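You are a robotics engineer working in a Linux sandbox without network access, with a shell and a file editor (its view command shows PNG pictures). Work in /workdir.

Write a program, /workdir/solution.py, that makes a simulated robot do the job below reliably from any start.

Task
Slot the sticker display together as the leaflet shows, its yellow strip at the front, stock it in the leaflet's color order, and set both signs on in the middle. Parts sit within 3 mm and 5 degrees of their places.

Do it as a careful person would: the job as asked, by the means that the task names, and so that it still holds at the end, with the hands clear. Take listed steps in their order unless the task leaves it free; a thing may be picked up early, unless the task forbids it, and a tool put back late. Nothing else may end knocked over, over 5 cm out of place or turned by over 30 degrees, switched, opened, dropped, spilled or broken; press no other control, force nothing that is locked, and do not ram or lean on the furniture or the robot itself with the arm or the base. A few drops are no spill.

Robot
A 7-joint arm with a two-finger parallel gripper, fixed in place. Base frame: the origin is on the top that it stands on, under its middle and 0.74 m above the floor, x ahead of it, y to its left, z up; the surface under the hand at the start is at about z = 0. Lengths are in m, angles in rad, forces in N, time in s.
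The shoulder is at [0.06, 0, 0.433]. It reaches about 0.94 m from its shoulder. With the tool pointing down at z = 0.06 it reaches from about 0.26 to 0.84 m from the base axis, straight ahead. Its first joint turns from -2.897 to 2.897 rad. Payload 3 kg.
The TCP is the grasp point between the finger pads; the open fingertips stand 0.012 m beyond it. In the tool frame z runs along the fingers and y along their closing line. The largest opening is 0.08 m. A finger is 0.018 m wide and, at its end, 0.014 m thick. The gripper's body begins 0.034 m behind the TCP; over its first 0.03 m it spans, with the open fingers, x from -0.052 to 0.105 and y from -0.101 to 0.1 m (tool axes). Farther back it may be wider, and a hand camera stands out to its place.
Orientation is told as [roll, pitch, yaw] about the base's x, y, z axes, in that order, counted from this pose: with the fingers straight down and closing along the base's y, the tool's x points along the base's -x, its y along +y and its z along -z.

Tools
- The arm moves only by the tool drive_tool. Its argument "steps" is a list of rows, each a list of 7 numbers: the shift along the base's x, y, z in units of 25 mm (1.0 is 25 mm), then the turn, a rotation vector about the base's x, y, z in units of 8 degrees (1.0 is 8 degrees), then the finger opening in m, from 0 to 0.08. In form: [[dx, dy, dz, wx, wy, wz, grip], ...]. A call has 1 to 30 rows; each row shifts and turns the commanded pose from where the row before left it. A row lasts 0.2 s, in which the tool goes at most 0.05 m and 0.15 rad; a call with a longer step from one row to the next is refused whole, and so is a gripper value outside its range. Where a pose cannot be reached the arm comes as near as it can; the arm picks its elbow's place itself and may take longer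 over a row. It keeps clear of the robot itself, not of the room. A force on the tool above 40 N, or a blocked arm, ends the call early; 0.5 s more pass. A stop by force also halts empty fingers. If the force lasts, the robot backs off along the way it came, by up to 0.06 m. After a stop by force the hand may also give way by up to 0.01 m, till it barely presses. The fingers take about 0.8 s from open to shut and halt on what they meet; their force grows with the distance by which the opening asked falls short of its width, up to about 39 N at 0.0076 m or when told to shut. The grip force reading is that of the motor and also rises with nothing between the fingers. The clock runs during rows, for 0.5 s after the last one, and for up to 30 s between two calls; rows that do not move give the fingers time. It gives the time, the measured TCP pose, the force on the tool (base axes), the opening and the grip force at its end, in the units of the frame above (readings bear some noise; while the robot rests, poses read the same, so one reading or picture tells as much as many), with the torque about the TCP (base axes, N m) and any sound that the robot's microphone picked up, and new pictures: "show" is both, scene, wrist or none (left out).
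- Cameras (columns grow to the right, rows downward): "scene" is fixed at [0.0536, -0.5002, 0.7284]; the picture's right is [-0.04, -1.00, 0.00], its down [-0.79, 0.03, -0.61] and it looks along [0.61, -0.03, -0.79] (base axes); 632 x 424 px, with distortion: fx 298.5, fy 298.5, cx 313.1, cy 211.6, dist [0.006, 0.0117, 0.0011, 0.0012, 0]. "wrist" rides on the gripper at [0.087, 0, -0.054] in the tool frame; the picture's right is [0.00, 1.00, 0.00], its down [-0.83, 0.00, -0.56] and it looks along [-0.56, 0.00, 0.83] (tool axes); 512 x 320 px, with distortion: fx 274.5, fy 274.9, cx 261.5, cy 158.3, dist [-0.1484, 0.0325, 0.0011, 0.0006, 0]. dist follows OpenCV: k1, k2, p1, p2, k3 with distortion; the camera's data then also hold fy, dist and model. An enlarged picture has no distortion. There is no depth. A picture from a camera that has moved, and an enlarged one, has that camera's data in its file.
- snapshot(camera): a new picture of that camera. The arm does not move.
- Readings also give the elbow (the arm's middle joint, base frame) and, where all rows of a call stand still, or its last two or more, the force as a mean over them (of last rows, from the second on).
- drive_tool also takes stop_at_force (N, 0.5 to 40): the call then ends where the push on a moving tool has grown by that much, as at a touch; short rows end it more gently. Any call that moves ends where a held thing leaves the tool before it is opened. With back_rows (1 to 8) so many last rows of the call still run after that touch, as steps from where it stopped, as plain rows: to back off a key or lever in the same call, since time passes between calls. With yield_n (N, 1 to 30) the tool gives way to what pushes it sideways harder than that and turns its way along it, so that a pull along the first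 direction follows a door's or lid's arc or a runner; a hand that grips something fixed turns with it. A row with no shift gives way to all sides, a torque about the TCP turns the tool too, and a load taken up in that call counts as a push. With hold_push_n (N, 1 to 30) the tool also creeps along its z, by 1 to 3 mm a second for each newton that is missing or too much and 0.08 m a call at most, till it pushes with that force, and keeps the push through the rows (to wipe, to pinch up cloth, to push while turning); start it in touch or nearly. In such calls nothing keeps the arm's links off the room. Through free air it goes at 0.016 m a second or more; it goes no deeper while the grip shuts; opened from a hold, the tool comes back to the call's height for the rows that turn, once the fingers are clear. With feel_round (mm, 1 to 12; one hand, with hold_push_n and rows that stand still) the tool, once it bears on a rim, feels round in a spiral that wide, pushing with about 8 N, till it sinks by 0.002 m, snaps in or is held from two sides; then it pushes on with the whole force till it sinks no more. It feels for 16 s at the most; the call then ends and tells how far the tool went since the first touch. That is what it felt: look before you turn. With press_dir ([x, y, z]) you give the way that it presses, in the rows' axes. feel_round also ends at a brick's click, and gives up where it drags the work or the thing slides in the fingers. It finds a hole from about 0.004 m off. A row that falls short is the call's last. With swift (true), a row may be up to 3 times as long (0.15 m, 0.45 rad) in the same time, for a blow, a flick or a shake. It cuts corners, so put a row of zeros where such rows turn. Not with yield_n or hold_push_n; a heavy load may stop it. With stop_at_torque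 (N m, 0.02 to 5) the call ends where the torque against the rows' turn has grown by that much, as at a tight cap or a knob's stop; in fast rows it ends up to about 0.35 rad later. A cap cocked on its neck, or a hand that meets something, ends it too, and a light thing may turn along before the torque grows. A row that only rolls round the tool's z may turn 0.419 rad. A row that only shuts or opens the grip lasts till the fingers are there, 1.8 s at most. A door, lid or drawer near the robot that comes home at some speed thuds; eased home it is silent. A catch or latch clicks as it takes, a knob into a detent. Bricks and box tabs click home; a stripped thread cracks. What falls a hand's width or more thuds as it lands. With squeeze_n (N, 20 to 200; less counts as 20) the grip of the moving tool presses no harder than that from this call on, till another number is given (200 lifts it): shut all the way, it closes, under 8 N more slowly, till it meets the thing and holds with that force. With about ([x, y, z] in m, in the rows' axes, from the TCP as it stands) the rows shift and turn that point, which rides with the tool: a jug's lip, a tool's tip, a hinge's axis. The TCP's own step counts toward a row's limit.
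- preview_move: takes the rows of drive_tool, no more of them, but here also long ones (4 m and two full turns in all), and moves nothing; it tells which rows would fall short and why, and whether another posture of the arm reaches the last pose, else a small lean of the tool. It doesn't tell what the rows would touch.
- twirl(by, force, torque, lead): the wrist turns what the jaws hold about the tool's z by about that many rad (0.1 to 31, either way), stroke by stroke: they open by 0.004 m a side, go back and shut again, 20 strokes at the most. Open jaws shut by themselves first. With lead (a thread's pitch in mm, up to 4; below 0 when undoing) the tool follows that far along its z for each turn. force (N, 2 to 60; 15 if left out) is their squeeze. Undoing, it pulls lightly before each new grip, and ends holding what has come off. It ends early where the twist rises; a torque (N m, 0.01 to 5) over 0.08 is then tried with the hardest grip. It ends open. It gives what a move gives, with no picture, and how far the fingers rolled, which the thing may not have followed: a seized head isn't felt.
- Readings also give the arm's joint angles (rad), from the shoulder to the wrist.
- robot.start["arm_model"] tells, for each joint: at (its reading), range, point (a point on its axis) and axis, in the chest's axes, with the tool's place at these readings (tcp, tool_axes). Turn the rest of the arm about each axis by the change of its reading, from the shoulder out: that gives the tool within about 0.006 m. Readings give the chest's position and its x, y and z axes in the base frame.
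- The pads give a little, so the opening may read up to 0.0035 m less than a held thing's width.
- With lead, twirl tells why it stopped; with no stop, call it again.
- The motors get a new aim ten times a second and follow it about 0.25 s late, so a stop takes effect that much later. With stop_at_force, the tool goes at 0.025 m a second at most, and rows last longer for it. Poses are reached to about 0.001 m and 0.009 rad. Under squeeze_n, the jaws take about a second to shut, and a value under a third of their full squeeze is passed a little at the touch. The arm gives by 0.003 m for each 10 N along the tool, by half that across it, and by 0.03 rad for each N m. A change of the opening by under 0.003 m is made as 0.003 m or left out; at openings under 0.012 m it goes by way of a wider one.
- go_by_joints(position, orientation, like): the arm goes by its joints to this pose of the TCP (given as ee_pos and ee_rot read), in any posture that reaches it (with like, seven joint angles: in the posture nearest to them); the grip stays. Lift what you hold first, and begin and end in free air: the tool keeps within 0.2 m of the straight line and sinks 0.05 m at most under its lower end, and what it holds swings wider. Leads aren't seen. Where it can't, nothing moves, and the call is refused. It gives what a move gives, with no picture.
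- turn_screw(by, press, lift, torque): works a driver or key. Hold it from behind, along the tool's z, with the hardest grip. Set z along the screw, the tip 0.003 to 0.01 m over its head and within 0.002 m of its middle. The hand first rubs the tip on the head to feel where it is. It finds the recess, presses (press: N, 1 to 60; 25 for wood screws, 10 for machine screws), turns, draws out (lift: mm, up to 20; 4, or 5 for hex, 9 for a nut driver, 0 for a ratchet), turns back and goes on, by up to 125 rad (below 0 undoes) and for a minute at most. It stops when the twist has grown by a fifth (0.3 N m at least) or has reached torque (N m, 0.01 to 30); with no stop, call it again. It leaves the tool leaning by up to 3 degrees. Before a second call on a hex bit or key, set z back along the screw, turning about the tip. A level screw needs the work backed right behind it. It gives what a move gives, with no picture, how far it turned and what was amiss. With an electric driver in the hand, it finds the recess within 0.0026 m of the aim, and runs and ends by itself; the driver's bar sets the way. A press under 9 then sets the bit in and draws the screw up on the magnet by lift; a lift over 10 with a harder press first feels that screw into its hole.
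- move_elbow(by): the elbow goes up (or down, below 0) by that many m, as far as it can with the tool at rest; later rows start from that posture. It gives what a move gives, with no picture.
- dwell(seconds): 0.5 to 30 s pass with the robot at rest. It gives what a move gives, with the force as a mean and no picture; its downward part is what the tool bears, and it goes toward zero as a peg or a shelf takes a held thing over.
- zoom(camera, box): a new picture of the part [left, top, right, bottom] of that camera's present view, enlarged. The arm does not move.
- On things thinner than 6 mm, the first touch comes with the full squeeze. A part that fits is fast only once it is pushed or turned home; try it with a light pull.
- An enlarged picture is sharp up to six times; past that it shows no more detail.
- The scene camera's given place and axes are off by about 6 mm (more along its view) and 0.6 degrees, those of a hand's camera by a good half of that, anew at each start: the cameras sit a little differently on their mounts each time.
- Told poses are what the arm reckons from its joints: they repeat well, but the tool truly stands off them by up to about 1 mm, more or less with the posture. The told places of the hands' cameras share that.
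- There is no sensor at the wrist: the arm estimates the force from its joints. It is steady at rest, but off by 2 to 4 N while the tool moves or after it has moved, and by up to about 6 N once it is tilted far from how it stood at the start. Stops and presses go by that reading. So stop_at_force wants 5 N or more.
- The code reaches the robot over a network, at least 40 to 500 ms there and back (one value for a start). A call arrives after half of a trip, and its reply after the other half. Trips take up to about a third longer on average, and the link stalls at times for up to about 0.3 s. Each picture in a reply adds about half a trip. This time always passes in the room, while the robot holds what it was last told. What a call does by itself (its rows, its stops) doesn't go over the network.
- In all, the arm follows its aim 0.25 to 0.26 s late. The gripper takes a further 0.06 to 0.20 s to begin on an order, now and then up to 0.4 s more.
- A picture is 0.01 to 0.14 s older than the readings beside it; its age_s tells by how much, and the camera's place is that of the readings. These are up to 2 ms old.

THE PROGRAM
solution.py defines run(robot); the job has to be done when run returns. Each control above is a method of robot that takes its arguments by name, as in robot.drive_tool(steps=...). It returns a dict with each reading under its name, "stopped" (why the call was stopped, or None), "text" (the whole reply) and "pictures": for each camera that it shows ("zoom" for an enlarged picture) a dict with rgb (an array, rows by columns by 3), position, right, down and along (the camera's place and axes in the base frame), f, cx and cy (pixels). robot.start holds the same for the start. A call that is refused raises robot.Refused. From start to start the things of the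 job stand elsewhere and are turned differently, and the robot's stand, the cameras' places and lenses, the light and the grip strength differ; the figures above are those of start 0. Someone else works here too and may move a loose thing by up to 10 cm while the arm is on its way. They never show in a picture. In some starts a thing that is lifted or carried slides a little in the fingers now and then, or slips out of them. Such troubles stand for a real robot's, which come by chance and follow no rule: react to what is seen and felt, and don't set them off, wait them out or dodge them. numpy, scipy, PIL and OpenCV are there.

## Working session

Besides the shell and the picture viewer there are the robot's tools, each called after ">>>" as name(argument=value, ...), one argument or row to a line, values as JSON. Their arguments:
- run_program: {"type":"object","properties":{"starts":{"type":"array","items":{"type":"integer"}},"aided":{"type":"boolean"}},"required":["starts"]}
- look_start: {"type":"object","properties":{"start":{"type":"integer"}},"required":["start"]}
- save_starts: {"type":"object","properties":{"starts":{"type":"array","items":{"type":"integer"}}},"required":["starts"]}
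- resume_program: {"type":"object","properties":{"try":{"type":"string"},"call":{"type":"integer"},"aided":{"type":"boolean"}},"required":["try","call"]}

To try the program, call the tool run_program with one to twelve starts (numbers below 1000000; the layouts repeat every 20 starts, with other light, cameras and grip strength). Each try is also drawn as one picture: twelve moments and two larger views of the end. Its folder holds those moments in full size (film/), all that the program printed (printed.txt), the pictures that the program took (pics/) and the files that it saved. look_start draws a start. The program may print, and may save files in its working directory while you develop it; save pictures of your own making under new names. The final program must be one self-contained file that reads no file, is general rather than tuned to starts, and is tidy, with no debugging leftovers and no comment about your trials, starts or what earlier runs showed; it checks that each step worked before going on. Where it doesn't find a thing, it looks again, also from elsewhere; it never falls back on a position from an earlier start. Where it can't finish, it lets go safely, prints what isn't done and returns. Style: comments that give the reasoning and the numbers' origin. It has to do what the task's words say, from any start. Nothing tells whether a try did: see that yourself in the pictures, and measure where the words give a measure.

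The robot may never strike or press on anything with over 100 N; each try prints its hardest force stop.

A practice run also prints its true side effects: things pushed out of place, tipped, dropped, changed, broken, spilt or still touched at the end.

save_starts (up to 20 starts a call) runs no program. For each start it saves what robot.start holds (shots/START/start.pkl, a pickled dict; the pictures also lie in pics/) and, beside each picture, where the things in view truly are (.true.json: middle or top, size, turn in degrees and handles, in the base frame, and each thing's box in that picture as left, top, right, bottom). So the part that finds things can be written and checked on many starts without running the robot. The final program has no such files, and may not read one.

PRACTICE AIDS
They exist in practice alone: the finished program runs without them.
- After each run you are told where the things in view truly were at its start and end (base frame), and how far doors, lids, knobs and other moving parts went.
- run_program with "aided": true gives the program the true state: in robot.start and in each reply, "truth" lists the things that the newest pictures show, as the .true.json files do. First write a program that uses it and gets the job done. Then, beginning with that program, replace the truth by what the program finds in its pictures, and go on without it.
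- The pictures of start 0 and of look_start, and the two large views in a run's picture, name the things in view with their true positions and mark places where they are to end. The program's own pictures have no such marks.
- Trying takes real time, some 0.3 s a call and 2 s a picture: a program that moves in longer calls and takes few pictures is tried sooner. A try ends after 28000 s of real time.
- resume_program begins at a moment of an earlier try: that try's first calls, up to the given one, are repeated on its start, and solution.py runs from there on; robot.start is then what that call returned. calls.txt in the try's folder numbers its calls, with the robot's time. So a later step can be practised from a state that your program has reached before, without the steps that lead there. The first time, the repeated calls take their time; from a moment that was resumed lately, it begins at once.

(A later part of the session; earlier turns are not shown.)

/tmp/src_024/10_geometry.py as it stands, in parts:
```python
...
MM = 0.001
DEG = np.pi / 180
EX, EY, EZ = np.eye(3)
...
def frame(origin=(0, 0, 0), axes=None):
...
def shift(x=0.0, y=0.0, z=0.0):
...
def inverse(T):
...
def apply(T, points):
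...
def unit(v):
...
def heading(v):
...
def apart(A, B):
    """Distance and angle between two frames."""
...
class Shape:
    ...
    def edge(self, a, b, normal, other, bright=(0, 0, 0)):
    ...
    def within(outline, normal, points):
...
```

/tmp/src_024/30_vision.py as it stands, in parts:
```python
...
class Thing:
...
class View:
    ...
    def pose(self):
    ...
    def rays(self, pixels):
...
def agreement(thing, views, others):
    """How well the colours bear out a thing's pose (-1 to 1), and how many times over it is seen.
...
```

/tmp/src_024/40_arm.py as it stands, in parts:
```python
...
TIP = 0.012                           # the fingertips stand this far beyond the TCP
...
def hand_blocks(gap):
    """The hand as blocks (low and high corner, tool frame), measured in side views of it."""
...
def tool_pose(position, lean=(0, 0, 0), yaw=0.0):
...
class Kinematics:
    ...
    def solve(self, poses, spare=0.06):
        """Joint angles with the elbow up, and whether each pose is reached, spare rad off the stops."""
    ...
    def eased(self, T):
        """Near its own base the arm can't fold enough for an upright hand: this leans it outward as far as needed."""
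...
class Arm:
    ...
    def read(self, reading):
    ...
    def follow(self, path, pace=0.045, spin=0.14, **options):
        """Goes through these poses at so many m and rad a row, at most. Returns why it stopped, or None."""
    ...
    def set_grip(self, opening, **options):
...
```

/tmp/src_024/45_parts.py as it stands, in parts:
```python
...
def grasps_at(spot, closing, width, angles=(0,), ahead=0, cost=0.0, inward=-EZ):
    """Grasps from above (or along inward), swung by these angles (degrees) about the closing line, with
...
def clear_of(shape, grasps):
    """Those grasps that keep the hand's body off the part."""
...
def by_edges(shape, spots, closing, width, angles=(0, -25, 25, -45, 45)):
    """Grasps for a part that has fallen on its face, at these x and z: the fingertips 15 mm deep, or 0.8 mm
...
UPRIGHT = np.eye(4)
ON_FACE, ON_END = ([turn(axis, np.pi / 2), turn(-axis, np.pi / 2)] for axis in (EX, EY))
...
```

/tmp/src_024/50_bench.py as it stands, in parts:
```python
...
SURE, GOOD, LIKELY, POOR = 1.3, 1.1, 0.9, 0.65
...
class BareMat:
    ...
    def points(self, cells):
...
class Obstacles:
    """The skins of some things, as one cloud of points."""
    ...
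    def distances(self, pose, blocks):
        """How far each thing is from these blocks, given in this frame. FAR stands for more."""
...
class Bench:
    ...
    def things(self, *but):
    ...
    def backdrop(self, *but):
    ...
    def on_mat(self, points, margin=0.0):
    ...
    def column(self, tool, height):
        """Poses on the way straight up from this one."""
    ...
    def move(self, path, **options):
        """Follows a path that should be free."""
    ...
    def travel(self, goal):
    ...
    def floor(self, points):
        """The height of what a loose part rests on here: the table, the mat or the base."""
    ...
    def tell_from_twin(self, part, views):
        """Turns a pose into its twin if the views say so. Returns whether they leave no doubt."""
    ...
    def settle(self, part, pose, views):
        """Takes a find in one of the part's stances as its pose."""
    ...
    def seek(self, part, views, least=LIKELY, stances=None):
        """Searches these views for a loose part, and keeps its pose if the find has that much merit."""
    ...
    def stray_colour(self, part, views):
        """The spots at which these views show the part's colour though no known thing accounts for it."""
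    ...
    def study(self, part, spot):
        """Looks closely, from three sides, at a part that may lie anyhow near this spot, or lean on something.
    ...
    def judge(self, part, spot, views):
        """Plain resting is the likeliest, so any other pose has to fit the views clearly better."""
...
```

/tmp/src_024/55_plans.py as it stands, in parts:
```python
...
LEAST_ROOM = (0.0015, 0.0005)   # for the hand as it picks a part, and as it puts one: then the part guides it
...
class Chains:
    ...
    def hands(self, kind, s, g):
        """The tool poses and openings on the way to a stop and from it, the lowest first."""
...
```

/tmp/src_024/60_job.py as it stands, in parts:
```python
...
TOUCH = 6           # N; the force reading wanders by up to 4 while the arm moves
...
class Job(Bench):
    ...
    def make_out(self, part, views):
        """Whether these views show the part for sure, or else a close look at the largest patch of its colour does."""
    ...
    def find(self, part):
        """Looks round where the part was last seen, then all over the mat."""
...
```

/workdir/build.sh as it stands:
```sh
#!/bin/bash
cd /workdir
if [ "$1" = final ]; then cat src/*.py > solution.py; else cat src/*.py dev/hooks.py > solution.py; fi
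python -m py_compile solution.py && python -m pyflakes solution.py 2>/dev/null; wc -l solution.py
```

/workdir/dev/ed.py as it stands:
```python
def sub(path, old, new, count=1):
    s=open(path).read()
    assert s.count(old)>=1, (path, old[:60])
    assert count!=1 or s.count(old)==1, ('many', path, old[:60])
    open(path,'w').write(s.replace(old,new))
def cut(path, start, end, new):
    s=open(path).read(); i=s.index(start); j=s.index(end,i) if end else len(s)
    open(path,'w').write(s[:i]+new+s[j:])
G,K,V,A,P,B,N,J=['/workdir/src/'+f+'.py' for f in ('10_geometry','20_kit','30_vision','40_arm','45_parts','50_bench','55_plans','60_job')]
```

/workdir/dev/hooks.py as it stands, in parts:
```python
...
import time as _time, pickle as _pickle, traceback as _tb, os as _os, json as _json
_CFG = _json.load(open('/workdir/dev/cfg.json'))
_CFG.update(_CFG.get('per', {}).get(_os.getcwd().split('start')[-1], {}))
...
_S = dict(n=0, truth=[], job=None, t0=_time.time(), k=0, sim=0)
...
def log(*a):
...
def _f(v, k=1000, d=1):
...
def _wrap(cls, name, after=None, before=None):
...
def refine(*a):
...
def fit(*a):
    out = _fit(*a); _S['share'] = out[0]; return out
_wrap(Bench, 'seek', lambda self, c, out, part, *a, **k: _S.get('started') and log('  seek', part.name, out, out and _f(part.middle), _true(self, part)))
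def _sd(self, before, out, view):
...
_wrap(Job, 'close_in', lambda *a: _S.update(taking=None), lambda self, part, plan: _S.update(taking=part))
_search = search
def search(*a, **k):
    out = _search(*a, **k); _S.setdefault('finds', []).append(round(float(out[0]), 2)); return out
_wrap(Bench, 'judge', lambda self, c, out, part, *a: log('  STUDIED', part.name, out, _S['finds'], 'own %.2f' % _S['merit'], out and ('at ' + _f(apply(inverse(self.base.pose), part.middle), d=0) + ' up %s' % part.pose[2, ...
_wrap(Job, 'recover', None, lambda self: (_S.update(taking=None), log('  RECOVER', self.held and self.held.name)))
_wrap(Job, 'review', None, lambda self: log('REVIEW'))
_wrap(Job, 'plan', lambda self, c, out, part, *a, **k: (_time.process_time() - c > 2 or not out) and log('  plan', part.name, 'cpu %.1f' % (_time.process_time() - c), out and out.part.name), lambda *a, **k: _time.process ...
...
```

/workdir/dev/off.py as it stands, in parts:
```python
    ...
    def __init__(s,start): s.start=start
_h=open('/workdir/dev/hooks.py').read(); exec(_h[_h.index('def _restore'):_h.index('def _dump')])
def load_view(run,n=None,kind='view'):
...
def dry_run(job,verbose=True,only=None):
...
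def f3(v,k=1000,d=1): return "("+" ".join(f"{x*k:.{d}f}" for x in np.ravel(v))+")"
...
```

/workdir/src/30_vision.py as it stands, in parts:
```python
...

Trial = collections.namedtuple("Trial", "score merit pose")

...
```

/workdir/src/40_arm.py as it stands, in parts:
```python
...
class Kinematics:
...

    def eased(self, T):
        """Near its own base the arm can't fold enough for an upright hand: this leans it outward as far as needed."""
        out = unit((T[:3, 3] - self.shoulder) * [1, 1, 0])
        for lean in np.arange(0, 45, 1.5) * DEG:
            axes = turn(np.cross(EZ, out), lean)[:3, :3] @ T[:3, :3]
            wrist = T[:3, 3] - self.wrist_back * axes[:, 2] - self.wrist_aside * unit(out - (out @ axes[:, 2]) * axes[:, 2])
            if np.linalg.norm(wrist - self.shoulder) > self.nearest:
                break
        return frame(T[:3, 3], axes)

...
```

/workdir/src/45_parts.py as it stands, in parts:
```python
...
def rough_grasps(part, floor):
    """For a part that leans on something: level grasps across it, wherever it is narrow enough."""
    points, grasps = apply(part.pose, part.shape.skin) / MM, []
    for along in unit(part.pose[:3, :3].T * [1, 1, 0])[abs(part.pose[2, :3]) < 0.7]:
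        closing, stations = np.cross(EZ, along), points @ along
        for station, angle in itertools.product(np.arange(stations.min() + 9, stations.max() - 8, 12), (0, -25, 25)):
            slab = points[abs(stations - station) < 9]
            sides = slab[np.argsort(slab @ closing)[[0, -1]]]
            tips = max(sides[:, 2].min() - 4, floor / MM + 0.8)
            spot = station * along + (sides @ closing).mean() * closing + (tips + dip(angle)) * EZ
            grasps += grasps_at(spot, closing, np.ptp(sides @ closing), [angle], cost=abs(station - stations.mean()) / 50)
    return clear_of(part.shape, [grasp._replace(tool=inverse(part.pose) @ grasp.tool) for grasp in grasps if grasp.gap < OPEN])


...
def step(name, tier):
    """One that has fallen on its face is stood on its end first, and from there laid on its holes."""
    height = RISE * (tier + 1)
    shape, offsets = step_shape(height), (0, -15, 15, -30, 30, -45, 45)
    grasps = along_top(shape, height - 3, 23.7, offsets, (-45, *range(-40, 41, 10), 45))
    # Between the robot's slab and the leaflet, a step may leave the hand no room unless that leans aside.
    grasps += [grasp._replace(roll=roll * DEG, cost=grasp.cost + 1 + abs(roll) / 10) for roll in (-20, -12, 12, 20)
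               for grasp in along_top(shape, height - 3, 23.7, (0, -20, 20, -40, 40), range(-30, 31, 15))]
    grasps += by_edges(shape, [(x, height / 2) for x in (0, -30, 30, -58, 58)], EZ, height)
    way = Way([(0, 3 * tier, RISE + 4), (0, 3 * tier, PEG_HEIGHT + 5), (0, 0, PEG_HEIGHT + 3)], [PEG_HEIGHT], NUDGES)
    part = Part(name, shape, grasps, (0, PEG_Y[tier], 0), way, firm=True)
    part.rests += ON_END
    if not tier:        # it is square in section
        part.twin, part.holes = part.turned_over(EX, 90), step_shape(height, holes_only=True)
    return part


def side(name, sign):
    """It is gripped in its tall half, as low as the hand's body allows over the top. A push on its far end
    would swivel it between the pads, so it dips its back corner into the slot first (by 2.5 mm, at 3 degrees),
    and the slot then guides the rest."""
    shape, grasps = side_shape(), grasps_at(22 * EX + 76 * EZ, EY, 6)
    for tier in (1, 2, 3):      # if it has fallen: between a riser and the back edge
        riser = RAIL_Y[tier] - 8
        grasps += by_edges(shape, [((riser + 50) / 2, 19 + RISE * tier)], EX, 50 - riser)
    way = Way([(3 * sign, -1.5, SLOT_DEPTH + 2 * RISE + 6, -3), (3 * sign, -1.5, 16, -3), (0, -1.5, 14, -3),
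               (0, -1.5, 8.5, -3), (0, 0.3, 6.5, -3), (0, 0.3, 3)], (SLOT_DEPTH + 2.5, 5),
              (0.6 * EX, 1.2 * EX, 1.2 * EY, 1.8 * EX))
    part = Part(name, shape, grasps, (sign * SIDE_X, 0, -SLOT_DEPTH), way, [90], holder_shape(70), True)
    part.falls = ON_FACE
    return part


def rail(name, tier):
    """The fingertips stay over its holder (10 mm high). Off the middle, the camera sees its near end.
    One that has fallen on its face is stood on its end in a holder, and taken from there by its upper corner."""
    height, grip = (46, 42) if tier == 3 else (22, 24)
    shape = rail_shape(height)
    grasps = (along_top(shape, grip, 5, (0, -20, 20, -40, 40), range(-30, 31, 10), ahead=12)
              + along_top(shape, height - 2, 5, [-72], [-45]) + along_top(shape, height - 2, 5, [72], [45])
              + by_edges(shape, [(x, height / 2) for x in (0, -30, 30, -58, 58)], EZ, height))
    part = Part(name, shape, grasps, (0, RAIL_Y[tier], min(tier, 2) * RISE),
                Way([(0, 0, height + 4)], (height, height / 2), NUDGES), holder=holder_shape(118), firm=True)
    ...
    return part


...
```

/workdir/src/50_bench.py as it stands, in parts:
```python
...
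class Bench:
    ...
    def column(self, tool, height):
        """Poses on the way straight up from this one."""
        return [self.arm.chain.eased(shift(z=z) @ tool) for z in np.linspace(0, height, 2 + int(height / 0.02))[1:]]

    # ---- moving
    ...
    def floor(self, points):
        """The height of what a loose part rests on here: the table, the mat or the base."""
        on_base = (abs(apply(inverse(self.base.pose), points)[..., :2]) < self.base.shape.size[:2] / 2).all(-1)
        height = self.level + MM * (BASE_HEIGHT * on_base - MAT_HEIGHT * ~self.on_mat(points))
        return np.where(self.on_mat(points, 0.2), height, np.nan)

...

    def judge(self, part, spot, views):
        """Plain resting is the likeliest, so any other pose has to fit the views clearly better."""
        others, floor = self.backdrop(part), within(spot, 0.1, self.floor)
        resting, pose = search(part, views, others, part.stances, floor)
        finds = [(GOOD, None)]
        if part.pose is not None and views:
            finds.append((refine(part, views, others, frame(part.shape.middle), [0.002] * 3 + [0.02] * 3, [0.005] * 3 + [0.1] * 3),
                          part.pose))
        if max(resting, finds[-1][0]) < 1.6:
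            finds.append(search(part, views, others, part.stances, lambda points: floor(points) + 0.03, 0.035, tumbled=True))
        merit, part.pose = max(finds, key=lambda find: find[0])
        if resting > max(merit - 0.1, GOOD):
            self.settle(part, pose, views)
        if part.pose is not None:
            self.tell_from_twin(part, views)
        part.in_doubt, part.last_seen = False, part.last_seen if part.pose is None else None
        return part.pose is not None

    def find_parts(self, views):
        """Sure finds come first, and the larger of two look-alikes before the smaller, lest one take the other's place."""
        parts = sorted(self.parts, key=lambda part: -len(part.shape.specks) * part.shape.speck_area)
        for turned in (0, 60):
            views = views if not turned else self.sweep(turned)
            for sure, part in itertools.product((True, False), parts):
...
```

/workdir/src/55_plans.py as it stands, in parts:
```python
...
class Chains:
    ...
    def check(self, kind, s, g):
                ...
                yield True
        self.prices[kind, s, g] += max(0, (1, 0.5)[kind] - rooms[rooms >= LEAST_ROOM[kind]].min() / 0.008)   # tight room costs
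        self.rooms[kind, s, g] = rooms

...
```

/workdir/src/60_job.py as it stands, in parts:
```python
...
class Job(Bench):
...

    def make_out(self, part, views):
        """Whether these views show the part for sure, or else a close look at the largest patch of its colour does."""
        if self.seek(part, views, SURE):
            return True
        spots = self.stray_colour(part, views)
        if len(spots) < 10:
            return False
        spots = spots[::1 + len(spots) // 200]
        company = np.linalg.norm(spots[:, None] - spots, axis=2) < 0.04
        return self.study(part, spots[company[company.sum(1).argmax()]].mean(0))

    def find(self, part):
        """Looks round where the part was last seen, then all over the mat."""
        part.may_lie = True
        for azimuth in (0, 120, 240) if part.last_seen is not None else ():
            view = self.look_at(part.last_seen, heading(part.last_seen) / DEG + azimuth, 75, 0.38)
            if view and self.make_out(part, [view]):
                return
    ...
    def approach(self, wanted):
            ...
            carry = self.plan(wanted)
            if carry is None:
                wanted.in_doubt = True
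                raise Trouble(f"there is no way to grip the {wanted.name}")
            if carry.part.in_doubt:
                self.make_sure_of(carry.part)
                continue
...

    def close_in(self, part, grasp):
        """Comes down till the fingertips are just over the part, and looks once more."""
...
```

View /workdir/v/a.png

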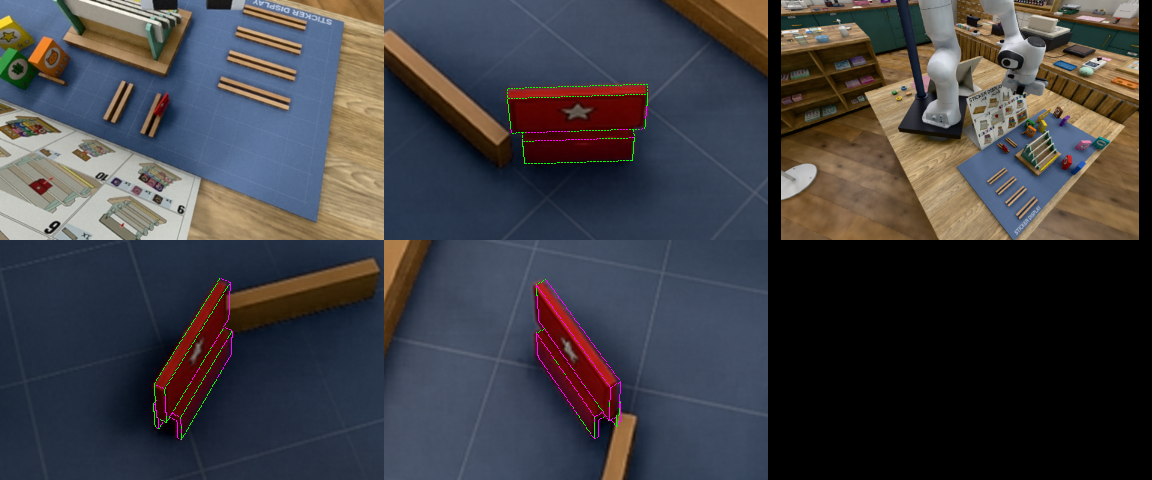

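```bash
cd /workdir && cat > /tmp/e.py <<'EOF'
exec(open('dev/ed.py').read())
sub(A,'''    def eased(self, T):
        """Near its own base the arm can't fold enough for an upright hand: this leans it outward as far as needed."""
        out = unit((T[:3, 3] - self.shoulder) * [1, 1, 0])
        for lean in np.arange(0, 45, 1.5) * DEG:
''','''    def eased(self, T, most=45 * DEG):
        """Near its own base the arm can't fold enough for an upright hand: this leans it outward as far as needed."""
        out = unit((T[:3, 3] - self.shoulder) * [1, 1, 0])
        for lean in np.arange(0, np.clip(most, 0.01, 45 * DEG), 1.5 * DEG):
''')
sub(B,'''        """Poses on the way straight up from this one."""
        return [self.arm.chain.eased(shift(z=z) @ tool) for z in np.linspace(0, height, 2 + int(height / 0.02))[1:]]
''','''        """Poses on the way straight up from this one. Any lean sets in so slowly that the ends of a load stay off the floor."""
        return [self.arm.chain.eased(shift(z=z) @ tool, (z - 0.01) / 0.1)
                for z in np.linspace(0, height, 2 + int(height / 0.02))[1:]]
''')
sub(N,'''        self.prices[kind, s, g] += max(0, (1, 0.5)[kind] - rooms[rooms >= LEAST_ROOM[kind]].min() / 0.008)   # tight room costs
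''','''        # Tight room costs, and so does an arm that is folded to its limit.
        self.prices[kind, s, g] += (max(0, (1, 0.5)[kind] - rooms[rooms >= LEAST_ROOM[kind]].min() / 0.008)
                                    + 5 * apart(hands[0][0], self.kinematics.eased(hands[0][0]))[1])
''')
sub(P,'''    for tier in (1, 2, 3):      # if it has fallen: between a riser and the back edge
''','''    # If it has fallen on its back edge: across its stairs. If on its face: between a riser and the back edge.
    grasps += clear_of(shape, grasps_at(40 * EZ, EY, 6, (-25, -45, -65), cost=1))
    for tier in (1, 2, 3):
''')
sub(P,'''    part.falls = ON_FACE
''','''    part.falls = [*ON_FACE, ON_END[0]]
''')
sub(P,'''by_edges(shape, [(x, height / 2) for x in (0, -30, 30, -58, 58)], EZ, height))''','''by_edges(shape, [(x, height / 2) for x in (0, -30, 30, -58, 58, -80, 80, -89, 89)], EZ, height))''')
sub(P,'''by_edges(shape, [(x, height / 2) for x in (0, -30, 30, -58, 58)], EZ, height)''','''by_edges(shape, [(x, height / 2) for x in (0, -25, 25, -45, 45, -63, 63)], EZ, height)''')
sub(B,'''        """The height of what a loose part rests on here: the table, the mat or the base."""
''','''        """The height of what a loose part rests on here: the table, the mat or the base. The leaflet's
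        drawings are in the parts' colours, so what seems to be in it or behind it doesn't count."""
        x, y, _ = np.moveaxis(apply(inverse(self.leaflet.pose), points * [1, 1, 0]), -1, 0)
''')
sub(B,'''        return np.where(self.on_mat(points, 0.2), height, np.nan)''','''        return np.where(self.on_mat(points, 0.2) & ((abs(x) > 0.21) | (y < 0)), height, np.nan)''')
EOF
python /tmp/e.py && cat > /tmp/j3.py <<'EOF'
exec(open('/workdir/dev/off.py').read().split("if __name__")[0])
import re
_search=search
F=[]
def rescore(part,pose,views,others):
    out=[]
    for v in views:
        t=Thing('t',part.shape,pose)
        sh,wk=fit([t],[v],others,frame(t.middle),[0.0005]*3+[0.002]*3,(4,2,2))
        a,seen=agreement(t,[v],others); out.append((sh+a,seen))
    m,w=np.transpose(out); return np.average(m,weights=w+1e-6)
def search(thing,views,others,*a,**k):
    t=time.time(); out=_search(thing,views,others,*a,**k); F.append('%.2f>%.2f'%(out[0],rescore(thing,out[1],views,others) if out[1] is not None else 0)); return out
def studies(run):
    fs=sorted(int(f[-7:-4]) for f in glob.glob(f'/workdir/runs/{run}/view*.pkl'))
    for l in open(f'/workdir/runs/{run}/log.txt'):
        m=re.match(r'\[\s*(\d+)\s+\d+s\]   STUDIED (\w+ \w+) (\w+) (.*)',l)
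        if m: yield m.group(2),[n for n in fs if n<=int(m.group(1))][-3:],m.group(3)+' '+m.group(4)
if __name__=='__main__':
 for run in sys.argv[1:]:
  for i,(name,ns,line) in enumerate(studies(run)):
    if i>=3: break
    job,v=load_view(run,ns[-1]); views=[load_view(run,n)[1] for n in ns]
    for w in views: w.camera=job.camera
    # the spot: where the optical axes meet
    M=sum(np.eye(3)-np.outer(d,d) for d in [w.rays(np.array([w.size/2]))[0] for w in views]); b=sum((np.eye(3)-np.outer(d,d))@w.pose[:3,3] for w in views for d in [w.rays(np.array([w.size/2]))[0]])
    spot=np.linalg.solve(M,b)
    part=job.by[name]; part.may_lie=part.may_lie or part.pose is None or 'box' in name; part.pose=None; part.last_seen=None; job.held=None
    F.clear(); t=time.time(); ok=job.judge(part,spot,views)
    L=job.truth if isinstance(job.truth,list) else job.truth.get('things',[])
    tr=ok and min(L,key=lambda t:np.linalg.norm(t.get('centre',0)-part.middle))
    print(run,name,ns[-1],ok,F,ok and (part.pose[2,:3].round(2),tr['name'],f3(tr['centre']-part.middle,d=0),tr.get('tilt')),'t %.0f'%(time.time()-t),'| was',line[:28])
EOF
(python /tmp/j3.py 024_start83 024_start84 024_start88 024_start89 024_start85 024_start86 > /tmp/o1 2>&1 & python /tmp/j3.py 024_start80 024_start81 024_start82 024_start87 023_start64 023_start67 023_start70 023_start71 > /tmp/o2 2>&1; wait); cat /tmp/o1 /tmp/o2 | sed 's/array//' | cut -c1-200
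```

```text
024_start83 left side 94 True ['0.71>0.78', '1.41>1.57'] (([-0.98,  0.01, -0.2 ]), 'stepped side', '(-0 -1 1)', 101) t 4 | was False [0.61, 1.03] own 0.00 
024_start83 left side 107 True ['0.72>0.81', '1.50>1.60'] (([-0.98,  0.01, -0.2 ]), 'stepped side', '(-0 -1 1)', 101) t 3 | was False [0.66, 1.07] own 0.00 
024_start83 left side 120 True ['0.66>0.76', '1.46>1.61'] (([-0.98,  0.01, -0.2 ]), 'stepped side', '(0 -1 1)', 101) t 4 | was False [0.59, 0.92] own 0.00 
024_start84 right side 88 True ['0.73>0.74', '1.62>1.60'] (([-0.98,  0.  , -0.2 ]), 'stepped side', '(1 1 -0)', 102) t 4 | was True [0.68, 1.13] own 0.00 a
024_start84 front rail 162 True ['1.85>1.86'] (([ 0., -0.,  1.]), 'slotted rail', '(0 1 -0)', 0) t 0 | was True [1.85] own 1.86 at (-25
024_start84 front rail 219 True ['1.83>1.87'] (([-0., -0.,  1.]), 'slotted rail', '(1 0 0)', 0) t 0 | was True [1.83] own 1.84 at (-25
024_start88 small sign 153 True ['1.26>1.42', '1.22>1.38'] (([0., 0., 1.]), 'orange sticker box', '(62 12 16)', 0) t 1 | was True [1.23, 1.22] own 1.21 a
024_start88 small sign 177 True ['1.44>1.49', '1.46>1.52'] (([-0.,  0.,  1.]), 'orange sticker box', '(86 46 16)', 0) t 2 | was True [1.44, 1.45] own 1.43 a
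024_start88 small sign 198 False ['0.00>0.00', '0.00>0.00'] False t 0 | was True [0.76, 1.2] own 0.00 at
024_start89 middle rail 122 True ['1.59>1.83', '1.60>1.83'] (([ 0., -0.,  1.]), 'slotted rail', '(1 -0 -0)', 0) t 1 | was True [1.61] own 1.59 at (-19
024_start89 small sign 174 True ['1.12>1.47', '1.14>1.36'] (([-0., -0.,  1.]), 'high step', '(41 -103 26)', 0) t 1 | was True [1.11, 1.14] own 1.12 a
024_start89 header sign 221 True ['0.57>0.58', '1.42>1.58'] (([0.36, 0.  , 0.93]), 'yellow sticker box', '(70 42 -11)', 0) t 2 | was True [0.57, 1.45] own 0.00 a
024_start85 low step 61 True ['0.27>0.45', '1.26>1.61'] (([-0.19, -0.01,  0.98]), 'low step', '(0 0 -0)', 11) t 2 | was True [0.27, 1.26] own 0.00 a
024_start85 right side 113 True ['1.63>1.67'] (([0., 0., 1.]), 'stepped side', '(-0 1 0)', 0) t 1 | was True [1.63] own 1.62 at (-11
024_start86 high step 65 True ['0.48>0.71', '1.36>1.69'] (([-0.13,  0.18,  0.98]), 'high step', '(0 1 -0)', 13) t 3 | was True [0.55, 1.36] own 0.00 a
024_start80 left side 79 True ['1.55>1.59', '1.55>1.60'] (([ 0., -0.,  1.]), 'stepped side', '(-1 1 -0)', 0) t 2 | was True [1.55, 1.55] own 1.58 a
024_start80 right side 105 True ['1.60>1.60', '1.60>1.60'] (([-0., -0.,  1.]), 'stepped side', '(-1 1 0)', 0) t 1 | was True [1.6] own 1.60 at (-110
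024_start80 front rail 127 True ['1.73>1.74'] (([0., 0., 1.]), 'slotted rail', '(-0 1 -0)', 0) t 0 | was True [1.73] own 1.72 at (-25
024_start81 rear rail 130 True ['0.64>0.78', '1.74>1.77'] (([ 0.07, -0.  ,  1.  ]), 'slotted rail', '(1 -0 -0)', 4) t 2 | was True [0.76] own 1.76 at (-16
024_start82 back panel 153 True ['1.08>1.23', '1.69>1.78'] (([0., 1., 0.]), 'back panel', '(-0 1 1)', 90) t 4 | was True [0.71, 1.7] own 0.00 at
024_start82 back panel 194 True ['0.76>0.70', '1.64>1.73'] (([-0.99,  0.15,  0.  ]), 'back panel', '(-0 0 0)', 90) t 2 | was True [0.84] own 1.75 at (-25
024_start87 middle rail 115 True ['1.75>1.77'] (([ 0.,  1., -0.]), 'slotted rail', '(0 -0 1)', 90) t 1 | was True [1.75] own 1.75 at (-18
024_start87 middle rail 124 True ['1.72>1.74'] (([-0.,  1., -0.]), 'slotted rail', '(0 -0 1)', 90) t 1 | was True [1.72] own 1.73 at (-18
024_start87 middle rail 133 True ['1.75>1.76'] (([-0.,  1., -0.]), 'slotted rail', '(0 -0 1)', 90) t 1 | was True [1.75] own 1.75 at (-18
023_start64 high step 64 True ['1.55>1.78', '1.54>1.78'] (([-0.,  1.,  0.]), 'high step', '(0 -1 1)', 90) t 1 | was False [0.83, 0.92] own 0.00 
023_start64 high step 75 True ['1.57>1.78', '1.57>1.78'] (([ 0.,  1., -0.]), 'high step', '(0 -1 1)', 90) t 1 | was False [0.87, 0.93] own 0.00 
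023_start64 high step 87 True ['1.50>1.79', '1.50>1.79'] (([-0.,  1.,  0.]), 'high step', '(0 -1 1)', 90) t 2 | was True [0.85, 1.5] own 0.00 at
023_start67 right side 77 True ['1.64>1.64'] (([-0., -0.,  1.]), 'stepped side', '(-1 0 1)', 0) t 1 | was True [1.65] own 1.62 at (-11
023_start67 small sign 158 True ['1.38>1.44', '1.38>1.43'] (([0., 0., 1.]), 'blue sticker box', '(25 48 17)', 0) t 1 | was True [1.37, 1.38] own 1.38 a
023_start67 yellow box 207 True ['1.50>1.57', '1.48>1.54'] (([ 0., -0.,  1.]), 'yellow sticker box', '(-0 -0 1)', 0) t 2 | was True [1.5, 1.51] own 1.48 at
023_start70 small sign 148 True ['1.45>1.47', '1.42>1.47'] (([-0., -0.,  1.]), 'green sticker box', '(-47 2 13)', 0) t 1 | was True [1.44, 1.39] own 1.45 a
023_start70 orange box 208 True ['1.48>1.52', '1.48>1.52'] (([ 0., -0.,  1.]), 'orange sticker box', '(0 1 1)', 0) t 1 | was True [1.48, 1.47] own 1.48 a
023_start70 teal box 257 True ['1.53>1.59', '1.58>1.61'] (([-0.,  1., -0.]), 'teal sticker box', '(1 1 1)', 90) t 1 | was True [1.53, 1.58] own 1.60 a
023_start71 small sign 145 True ['1.46>1.50', '1.47>1.53'] (([ 0., -0.,  1.]), 'blue sticker box', '(122 -31 13)', 0) t 1 | was True [1.46, 1.48] own 1.47 a
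023_start71 red box 215 True ['1.65>1.63'] (([ 0.,  1., -0.]), 'red sticker box', '(-2 0 0)', 90) t 1 | was True [1.65] own 1.64 at (424
```

```bash
cd /workdir && cat > /tmp/e.py <<'EOF'
exec(open('dev/ed.py').read())
sub(V,'''Trial = collections''','''def merit_by_view(thing, pose, views, others):
    """A pose's merit in close views, each of which may shift it by the millimetre that the arm errs from posture to posture."""
    merits = []
    for view in views:
        trial = Thing(thing.name, thing.shape, pose)
        share, _ = fit([trial], [view], others, frame(trial.middle), [0.0005] * 3 + [0.002] * 3, (4, 2, 2))
        match, seen = agreement(trial, [view], others)
        merits.append(np.array([share + match, 1]) * (seen + 1e-6))
    return np.divide(*sum(merits))


Trial = collections''')
cut(B,'''    def judge(self''','''    def find_parts''','''    def judge(self, part, spot, views):
        """Plain resting is the likeliest, so any other pose has to fit the views clearly better."""
        others, floor = self.backdrop(part), within(spot, 0.1, self.floor)

        def rated(pose):
            return (0, None) if pose is None else (merit_by_view(part, pose, views, others), pose)

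        resting, pose = rated(search(part, views, others, part.stances, floor)[1])
        finds = [(GOOD, None)]
        if part.pose is not None and views:
            refine(part, views, others, frame(part.shape.middle), [0.002] * 3 + [0.02] * 3, [0.005] * 3 + [0.1] * 3)
            finds.append(rated(part.pose))
        if max(resting, finds[-1][0]) < 1.65:
            finds.append(rated(search(part, views, others, part.stances, lambda points: floor(points) + 0.03, 0.035, tumbled=True)[1]))
        merit, part.pose = max(finds, key=lambda find: find[0])
        if resting > max(merit - 0.1, GOOD):
            self.settle(part, pose, views)
        if part.pose is not None:
            self.tell_from_twin(part, views)
        part.in_doubt, part.last_seen = False, part.last_seen if part.pose is None else None
        return part.pose is not None

''')
cut(J,'''    def make_out(self''','''    def find(self''','''    def make_out(self, part, views):
        """Whether these views show the part for sure, or else a close look at the two largest patches of its colour does."""
        if self.seek(part, views, SURE):
            return True
        spots = self.stray_colour(part, views)
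        for _ in range(2):
            if len(spots) < 10:
                break
            some = spots[::1 + len(spots) // 200]
            company = np.linalg.norm(some[:, None] - some, axis=2) < 0.04
            spot = some[company[company.sum(1).argmax()]].mean(0)
            if self.study(part, spot):
                return True
            spots = spots[np.linalg.norm(spots - spot, axis=1) > 0.08]
        return False

''')
H='/workdir/dev/hooks.py'
sub(H,'''_search = search
def search(*a, **k):
    out = _search(*a, **k); _S.setdefault('finds', []).append(round(float(out[0]), 2)); return out''','''_mbv = merit_by_view
def merit_by_view(*a):
    out = _mbv(*a); _S.setdefault('finds', []).append(round(float(out), 2)); return out''')
sub(H,""", 'own %.2f' % _S['merit'], out and""",""", out and""")
EOF
python /tmp/e.py && cat > /tmp/k.py <<'EOF'
exec(open('/workdir/dev/off.py').read().split("if __name__")[0])
exec(open('/tmp/j3.py').read().split("def studies")[1].join(['def studies','']).split("if __name__")[0]); import re
job,v=load_view('024_start87',117,'state'); job.by['middle rail'].in_doubt=False; dry_run(job,True,'middle rail')
job,v=load_view('024_start75',45,'state'); dry_run(job,True,'high step')
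for run,name,ns in (('024_start83','left side',(88,90,94)),('024_start84','right side',(83,85,88))):
    job,v=load_view(run,ns[-1]); views=[load_view(run,n)[1] for n in ns]
    for w in views: w.camera=job.camera
    p=job.by[name]; t=[t for t in job.truth if 'side' in t['name'] and t['tilt']>45][0]
    print(job.judge(p,np.array(t['centre']),views)); dry_run(job,True,name)
job,v=load_view('024_start88',189); p=job.by['small sign']; s=job.stray_colour(p,[v]); print(len(s),f3(apply(inverse(job.base.pose),np.median(s,0))))
EOF
python /tmp/k.py
```

```text
   FAIL middle rail r 0.61 (-18 -88 -15) t 1.3
   high step |   (0 0 47) w 24 lean 19 15 roll -12 price 3.58 open 37 t 1.8
True
   FAIL left side r 0.43 (-72 120 40) t 0.2
True
   FAIL right side r 0.50 (36 118 41) t 0.2
19 (-115.8 128.1 2.1)
```

```bash
cd /workdir && cat > /tmp/e.py <<'EOF'
exec(open('dev/ed.py').read())
sub(P,'''            slab = points[abs(stations - station) < 9]
            sides = slab[np.argsort(slab @ closing)[[0, -1]]]
            tips = max(sides[:, 2].min() - 4, floor / MM + 0.8)
''','''            slab = points[abs(stations - station) < 9]
            top = slab[:, 2].max()
            slab = slab[slab[:, 2] > top - 25]
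            sides = slab[np.argsort(slab @ closing)[[0, -1]]]
            tips = max(min(sides[:, 2].min() - 4, top - 15), floor / MM + 0.8)
''')
sub(P,'''    part.falls = [*ON_FACE, ON_END[0]]
''','''    part.falls = [*ON_FACE, ON_END[0]]
    part.rests = [UPRIGHT, *part.falls]
''')
sub(J,'''            if carry is None:
                wanted.in_doubt = True
                raise''','''            if carry is None:
                if not wanted.upright:
                    self.shove(wanted)
                wanted.in_doubt = True
                raise''')
sub(J,'''    def close_in(self''','''    def shoves(self, part):
        """The free ways to push a part along one of its axes with the shut fingertips, 1.5 mm off the floor.
        Each is the room that its corners have afterwards, the tool's first pose, and the shift."""
        obstacles, corners = Obstacles(self.things(part)), part.shape.corners
        level = unit(part.pose[:3, :3].T * [1, 1, 0])[abs(part.pose[2, :3]) < 0.7]
        for way, length, yaw in itertools.product([*level, *-level], (0.03, 0.06), (0, np.pi)):
            behind = part.middle + way * (((apply(part.pose, corners) - part.middle) @ way).min() - 0.014)
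            tool = tool_pose([*behind[:2], self.floor(part.middle) + TIP + 0.0015], yaw=heading(way) + yaw)
            moves = [frame(share * length * way) for share in np.linspace(0, 1, 5)]
            hands = self.column(tool, 0.1) + [move @ tool for move in moves]
            if (self.on_mat(apply(moves[-1] @ part.pose, corners)).all() and self.arm.chain.solve(hands)[1].all()
                    and min(obstacles.distances(T, hand_blocks(0.0)).min() for T in hands) > 0.002
                    and obstacles.distances(moves[-1] @ part.pose, corners[None, [0, -1]]).min() > 0):
                yield (sum(obstacles.distances(moves[-1] @ part.pose, np.array([[c, c]])).min() for c in corners),
                       tool, length * way)

    def shove(self, part):
        """For a fallen part that lies too near something for the fingers to get round it."""
        if best := max(self.shoves(part), key=lambda option: option[0], default=None):
            _, tool, push = best
            self.arm.set_grip(0.0)
            self.travel(shift(z=0.03) @ tool)
            part.in_doubt = True
            self.move([tool], pace=0.005, stop_at_force=TOUCH)
            self.arm.follow([frame(push) @ tool], pace=0.005, stop_at_force=2 * TOUCH)
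            self.move([frame(-0.003 * unit(push)) @ self.arm.commanded])
            part.pose = frame((self.arm.pose - tool)[:3, 3]) @ part.pose

    def close_in(self''')
H='/workdir/dev/hooks.py'
sub(H,"""_wrap(Job, 'review'""","""_wrap(Job, 'shove', lambda self, c, out, part: log('  SHOVED', part.name, _f(part.middle - c)), lambda self, part: part.middle)
_wrap(Job, 'review'""")
EOF
python /tmp/e.py && cat >> /tmp/k.py <<'EOF'
job,v=load_view('024_start87',117,'state'); p=job.by['middle rail']; p.in_doubt=False
t=time.time(); S=list(job.shoves(p)); print(time.time()-t)
for r,tool,push in S: print('%.3f'%r,f3(apply(inverse(job.base.pose),tool[:3,3])),f3(job.base.pose[:3,:3].T@push))
p.pose=frame(max(S,key=lambda o:o[0])[2])@p.pose; dry_run(job,True,'middle rail')
EOF
python /tmp/k.py
```

```text
   FAIL middle rail r 0.61 (-18 -88 -15) t 1.1
   high step |   (0 0 47) w 24 lean 19 15 roll -12 price 3.58 open 37 t 1.7
True
   left side |  DUMP(-134 25 51)[-1.   0.  -0.2] (-35 -0 29) w 6 lean 0 0 roll 0 price 0.47 open 24 t 0.3
   left side |  DUMP(-134 25 51)[-1.   0.  -0.2] (-35 -0 29) w 6 lean 0 0 roll 0 price 0.41 open 24 t 0.3
   left side |  DUMP(-134 25 51)[-1.   0.  -0.2] (-35 -0 29) w 6 lean 0 0 roll 0 price 0.41 open 24 t 0.3
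   left side |  DUMP(-134 25 51)[-1.   0.  -0.2] (-35 -0 29) w 6 lean 0 0 roll 0 price 0.41 open 24 t 0.3
   left side |  DUMP(-134 25 51)[-1.   0.  -0.2] (-35 -0 29) w 6 lean 0 0 roll 0 price 0.41 open 24 t 0.3
   left side |  DUMP(-134 25 51)[-1.   0.  -0.2] (-35 -0 29) w 6 lean 0 0 roll 0 price 0.41 open 24 t 0.3
   left side |  DUMP(-134 25 51)[-1.   0.  -0.2] (-35 -0 29) w 6 lean 0 0 roll 0 price 0.41 open 24 t 0.3
   LOOP left side
True
   right side |  DUMP(248 68 51)[-1.   0.  -0.2] (-35 -0 29) w 6 lean 0 0 roll 0 price 0.31 open 24 t 0.3
   right side |  DUMP(248 68 51)[-1.   0.  -0.2] (-35 -0 29) w 6 lean 0 0 roll 0 price 0.16 open 24 t 0.3
   right side |  DUMP(248 68 51)[-1.   0.  -0.2] (-35 -0 29) w 6 lean 0 0 roll 0 price 0.16 open 24 t 0.3
   right side |  DUMP(248 68 51)[-1.   0.  -0.2] (-35 -0 29) w 6 lean 0 0 roll 0 price 0.16 open 24 t 0.3
   right side |  DUMP(248 68 51)[-1.   0.  -0.2] (-35 -0 29) w 6 lean 0 0 roll 0 price 0.16 open 24 t 0.3
   right side |  DUMP(248 68 51)[-1.   0.  -0.2] (-35 -0 29) w 6 lean 0 0 roll 0 price 0.16 open 24 t 0.3
   right side |  DUMP(248 68 51)[-1.   0.  -0.2] (-35 -0 29) w 6 lean 0 0 roll 0 price 0.16 open 24 t 0.3
   LOOP right side
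19 (-115.8 128.1 2.1)
0.4598360061645508Traceback (most recent call last):
  File "/tmp/k.py", line 14, in <module>
    p.pose=frame(max(S,key=lambda o:o[0])[2])@p.pose; dry_run(job,True,'middle rail')
                 ~~~^^^^^^^^^^^^^^^^^^^^^
ValueError: max() iterable argument is empty
```

```bash
cd /workdir && cat > /tmp/e.py <<'EOF'
exec(open('dev/ed.py').read())
sub(J,'''(0.03, 0.06), (0, np.pi)):
            behind = part.middle + way * (((apply(part.pose, corners) - part.middle) @ way).min() - 0.014)
            tool = tool_pose([*behind[:2], self.floor(part.middle) + TIP + 0.0015], yaw=heading(way) + yaw)''','''(0.045, 0.075), range(0, 360, 90)):
            behind = part.middle + way * (((apply(part.pose, corners) - part.middle) @ way).min() - 0.024)
            tool = tool_pose([*behind[:2], self.floor(part.middle) + TIP + 0.0015], yaw=heading(way) + yaw * DEG)''')
EOF
python /tmp/e.py && cat > /tmp/k.py <<'EOF'
exec(open('/workdir/dev/off.py').read().split("if __name__")[0])
job,v=load_view('024_start87',117,'state'); p=job.by['middle rail']; p.in_doubt=False
t=time.time(); S=list(job.shoves(p)); print(time.time()-t)
for r,tool,push in S: print('%.3f'%r,f3(apply(inverse(job.base.pose),tool[:3,3])),f3(job.base.pose[:3,:3].T@push))
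if S: p.pose=frame(max(S,key=lambda o:o[0])[2]*0.8)@p.pose; dry_run(job,True,'middle rail')
s=job.by['left side']
for g in s.grasps[:8]: print(f3(g.tool[:3,3]),(-g.tool[:3,2]).round(2),g.tool[:3,0].round(2))
EOF
python /tmp/k.py
```

```text
1.180027961730957
0.135 (-131.4 -89.6 -4.5) (45.0 0.8 0.0)
0.138 (-131.4 -89.6 -4.5) (75.0 1.3 0.0)
0.136 (95.6 -85.7 -4.5) (-45.0 -0.8 -0.0)
0.101 (95.6 -85.7 -4.5) (-75.0 -1.3 -0.0)
   middle rail | pink box MAT(148 147 -18)[0. 0. 1.] (0 0 60) w 46 lean 0 0 roll 0 price 0.45 open 64 t 8.2
   middle rail |  MAT(-122 -50 -15)[0. 1. 0.] (89 13 11) w 22 lean 25 25 roll 0 price 3.67 open 32 t 7.7
   middle rail |  HOLDER(-261 -57 71)[1.  0.1 0. ] (58 13 11) w 22 lean 45 40 roll 0 price 3.44 open 40 t 5.8
   middle rail |  MAT(-142 -13 -18)[0. 0. 1.] (72 0 23) w 5 lean 45 45 roll 0 price 3.74 open 24 t 2.5
   middle rail |   (32 0 24) w 5 lean 0 0 roll 0 price 1.08 open 23 t 0.3
(22.0 0.0 76.0) [-0. -0.  1.] [-1.  0.  0.]
(22.0 0.0 76.0) [-0. -0.  1.] [ 1. -0.  0.]
(0.0 0.0 40.0) [-0.71 -0.    0.71] [-0.71  0.   -0.71]
(0.0 0.0 40.0) [-0.71 -0.    0.71] [ 0.71 -0.    0.71]
(14.9 9.8 43.0) [-0.  1. -0.] [ 0.  0. -1.]
(14.9 9.8 43.0) [-0.  1. -0.] [-0.  0.  1.]
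(14.9 12.5 43.0) [-0.    0.91 -0.42] [ 0.   -0.42 -0.91]
(14.9 12.5 43.0) [-0.    0.91 -0.42] [-0.    0.42  0.91]
```

```bash
cd /workdir && cat > /tmp/e.py <<'EOF'
exec(open('dev/ed.py').read())
sub(P,'''grasps_at(40 * EZ, EY, 6, (-25, -45, -65), cost=1)''','''grasps_at(np.array([-6, 0, 46]), EY, 6, (-25, -45, -65), cost=1)''')
sub(J,'''            self.move([frame(-0.003 * unit(push)) @ self.arm.commanded])
            part.pose = frame((self.arm.pose - tool)[:3, 3]) @ part.pose
''','''            part.pose = frame((self.arm.pose - tool)[:3, 3] - 0.012 * unit(push)) @ part.pose
            off = frame(-0.003 * unit(push)) @ self.arm.commanded
            self.move([off] + self.column(off, 0.06), pace=0.015)
''')
import json
per={}
D=[{'left side':1,'middle rail':1},{'right side':1,'front rail':1},{'low step':1,'left side':1,'small':1},{'high step':1,'right side':1,'small':1},{'rear rail':1,'header':1,'small':1},{'back panel':1,'small':1,'header':1},
   {'side':2},{'step':2,'header':1},{'rail':2}]
for s,d in zip(range(90,99),D): per[str(s)]={'drops':d,'where':(0.1,0.9)}
per['87']={'drops':{'middle rail':1},'until':'rear'}
per['83']={'drops':{'left side':1},'until':'right side'}
per['88']={'drops':{'small':1}}
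json.dump({'real':5000,'scene':0,'resume':[],'skip':'box','per':per},open('dev/cfg.json','w'))
EOF
python /tmp/e.py && cat > /tmp/k.py <<'EOF'
exec(open('/workdir/dev/off.py').read().split("if __name__")[0])
for run,name,ns in (('024_start83','left side',(88,90,94)),('024_start84','right side',(83,85,88))):
    job,v=load_view(run,ns[-1]); views=[load_view(run,n)[1] for n in ns]
    for w in views: w.camera=job.camera
    p=job.by[name]; t=[t for t in job.truth if 'side' in t['name'] and t['tilt']>45][0]
    print(job.judge(p,np.array(t['centre']),views)); dry_run(job,True,name)
EOF
python /tmp/k.py; ./build.sh; cp -r src /tmp/src_025
```

```text
True
   left side |  DUMP(-134 25 51)[-1.   0.  -0.2] (-35 -0 29) w 6 lean 0 0 roll 0 price 0.47 open 24 t 0.4
   left side |  DUMP(-134 25 51)[-1.   0.  -0.2] (-35 -0 29) w 6 lean 0 0 roll 0 price 0.41 open 24 t 0.4
   left side |  DUMP(-134 25 51)[-1.   0.  -0.2] (-35 -0 29) w 6 lean 0 0 roll 0 price 0.41 open 24 t 0.3
   left side |  DUMP(-134 25 51)[-1.   0.  -0.2] (-35 -0 29) w 6 lean 0 0 roll 0 price 0.41 open 24 t 0.4
   left side |  DUMP(-134 25 51)[-1.   0.  -0.2] (-35 -0 29) w 6 lean 0 0 roll 0 price 0.41 open 24 t 0.3
   left side |  DUMP(-134 25 51)[-1.   0.  -0.2] (-35 -0 29) w 6 lean 0 0 roll 0 price 0.41 open 24 t 0.3
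   left side |  DUMP(-134 25 51)[-1.   0.  -0.2] (-35 -0 29) w 6 lean 0 0 roll 0 price 0.41 open 24 t 0.4
   LOOP left side
True
   right side |  MAT(-331 94 33)[-1.  0.  0.] (-6 0 46) w 6 lean 37 25 roll 0 price 2.76 open 24 t 1.1
   right side |  MAT(-282 118 -17)[0. 0. 1.] (-6 0 46) w 6 lean 45 45 roll 0 price 3.06 open 24 t 0.3
   right side |   (22 0 76) w 6 lean 0 0 roll 0 price 0.25 open 24 t 0.1
2487 solution.py
```

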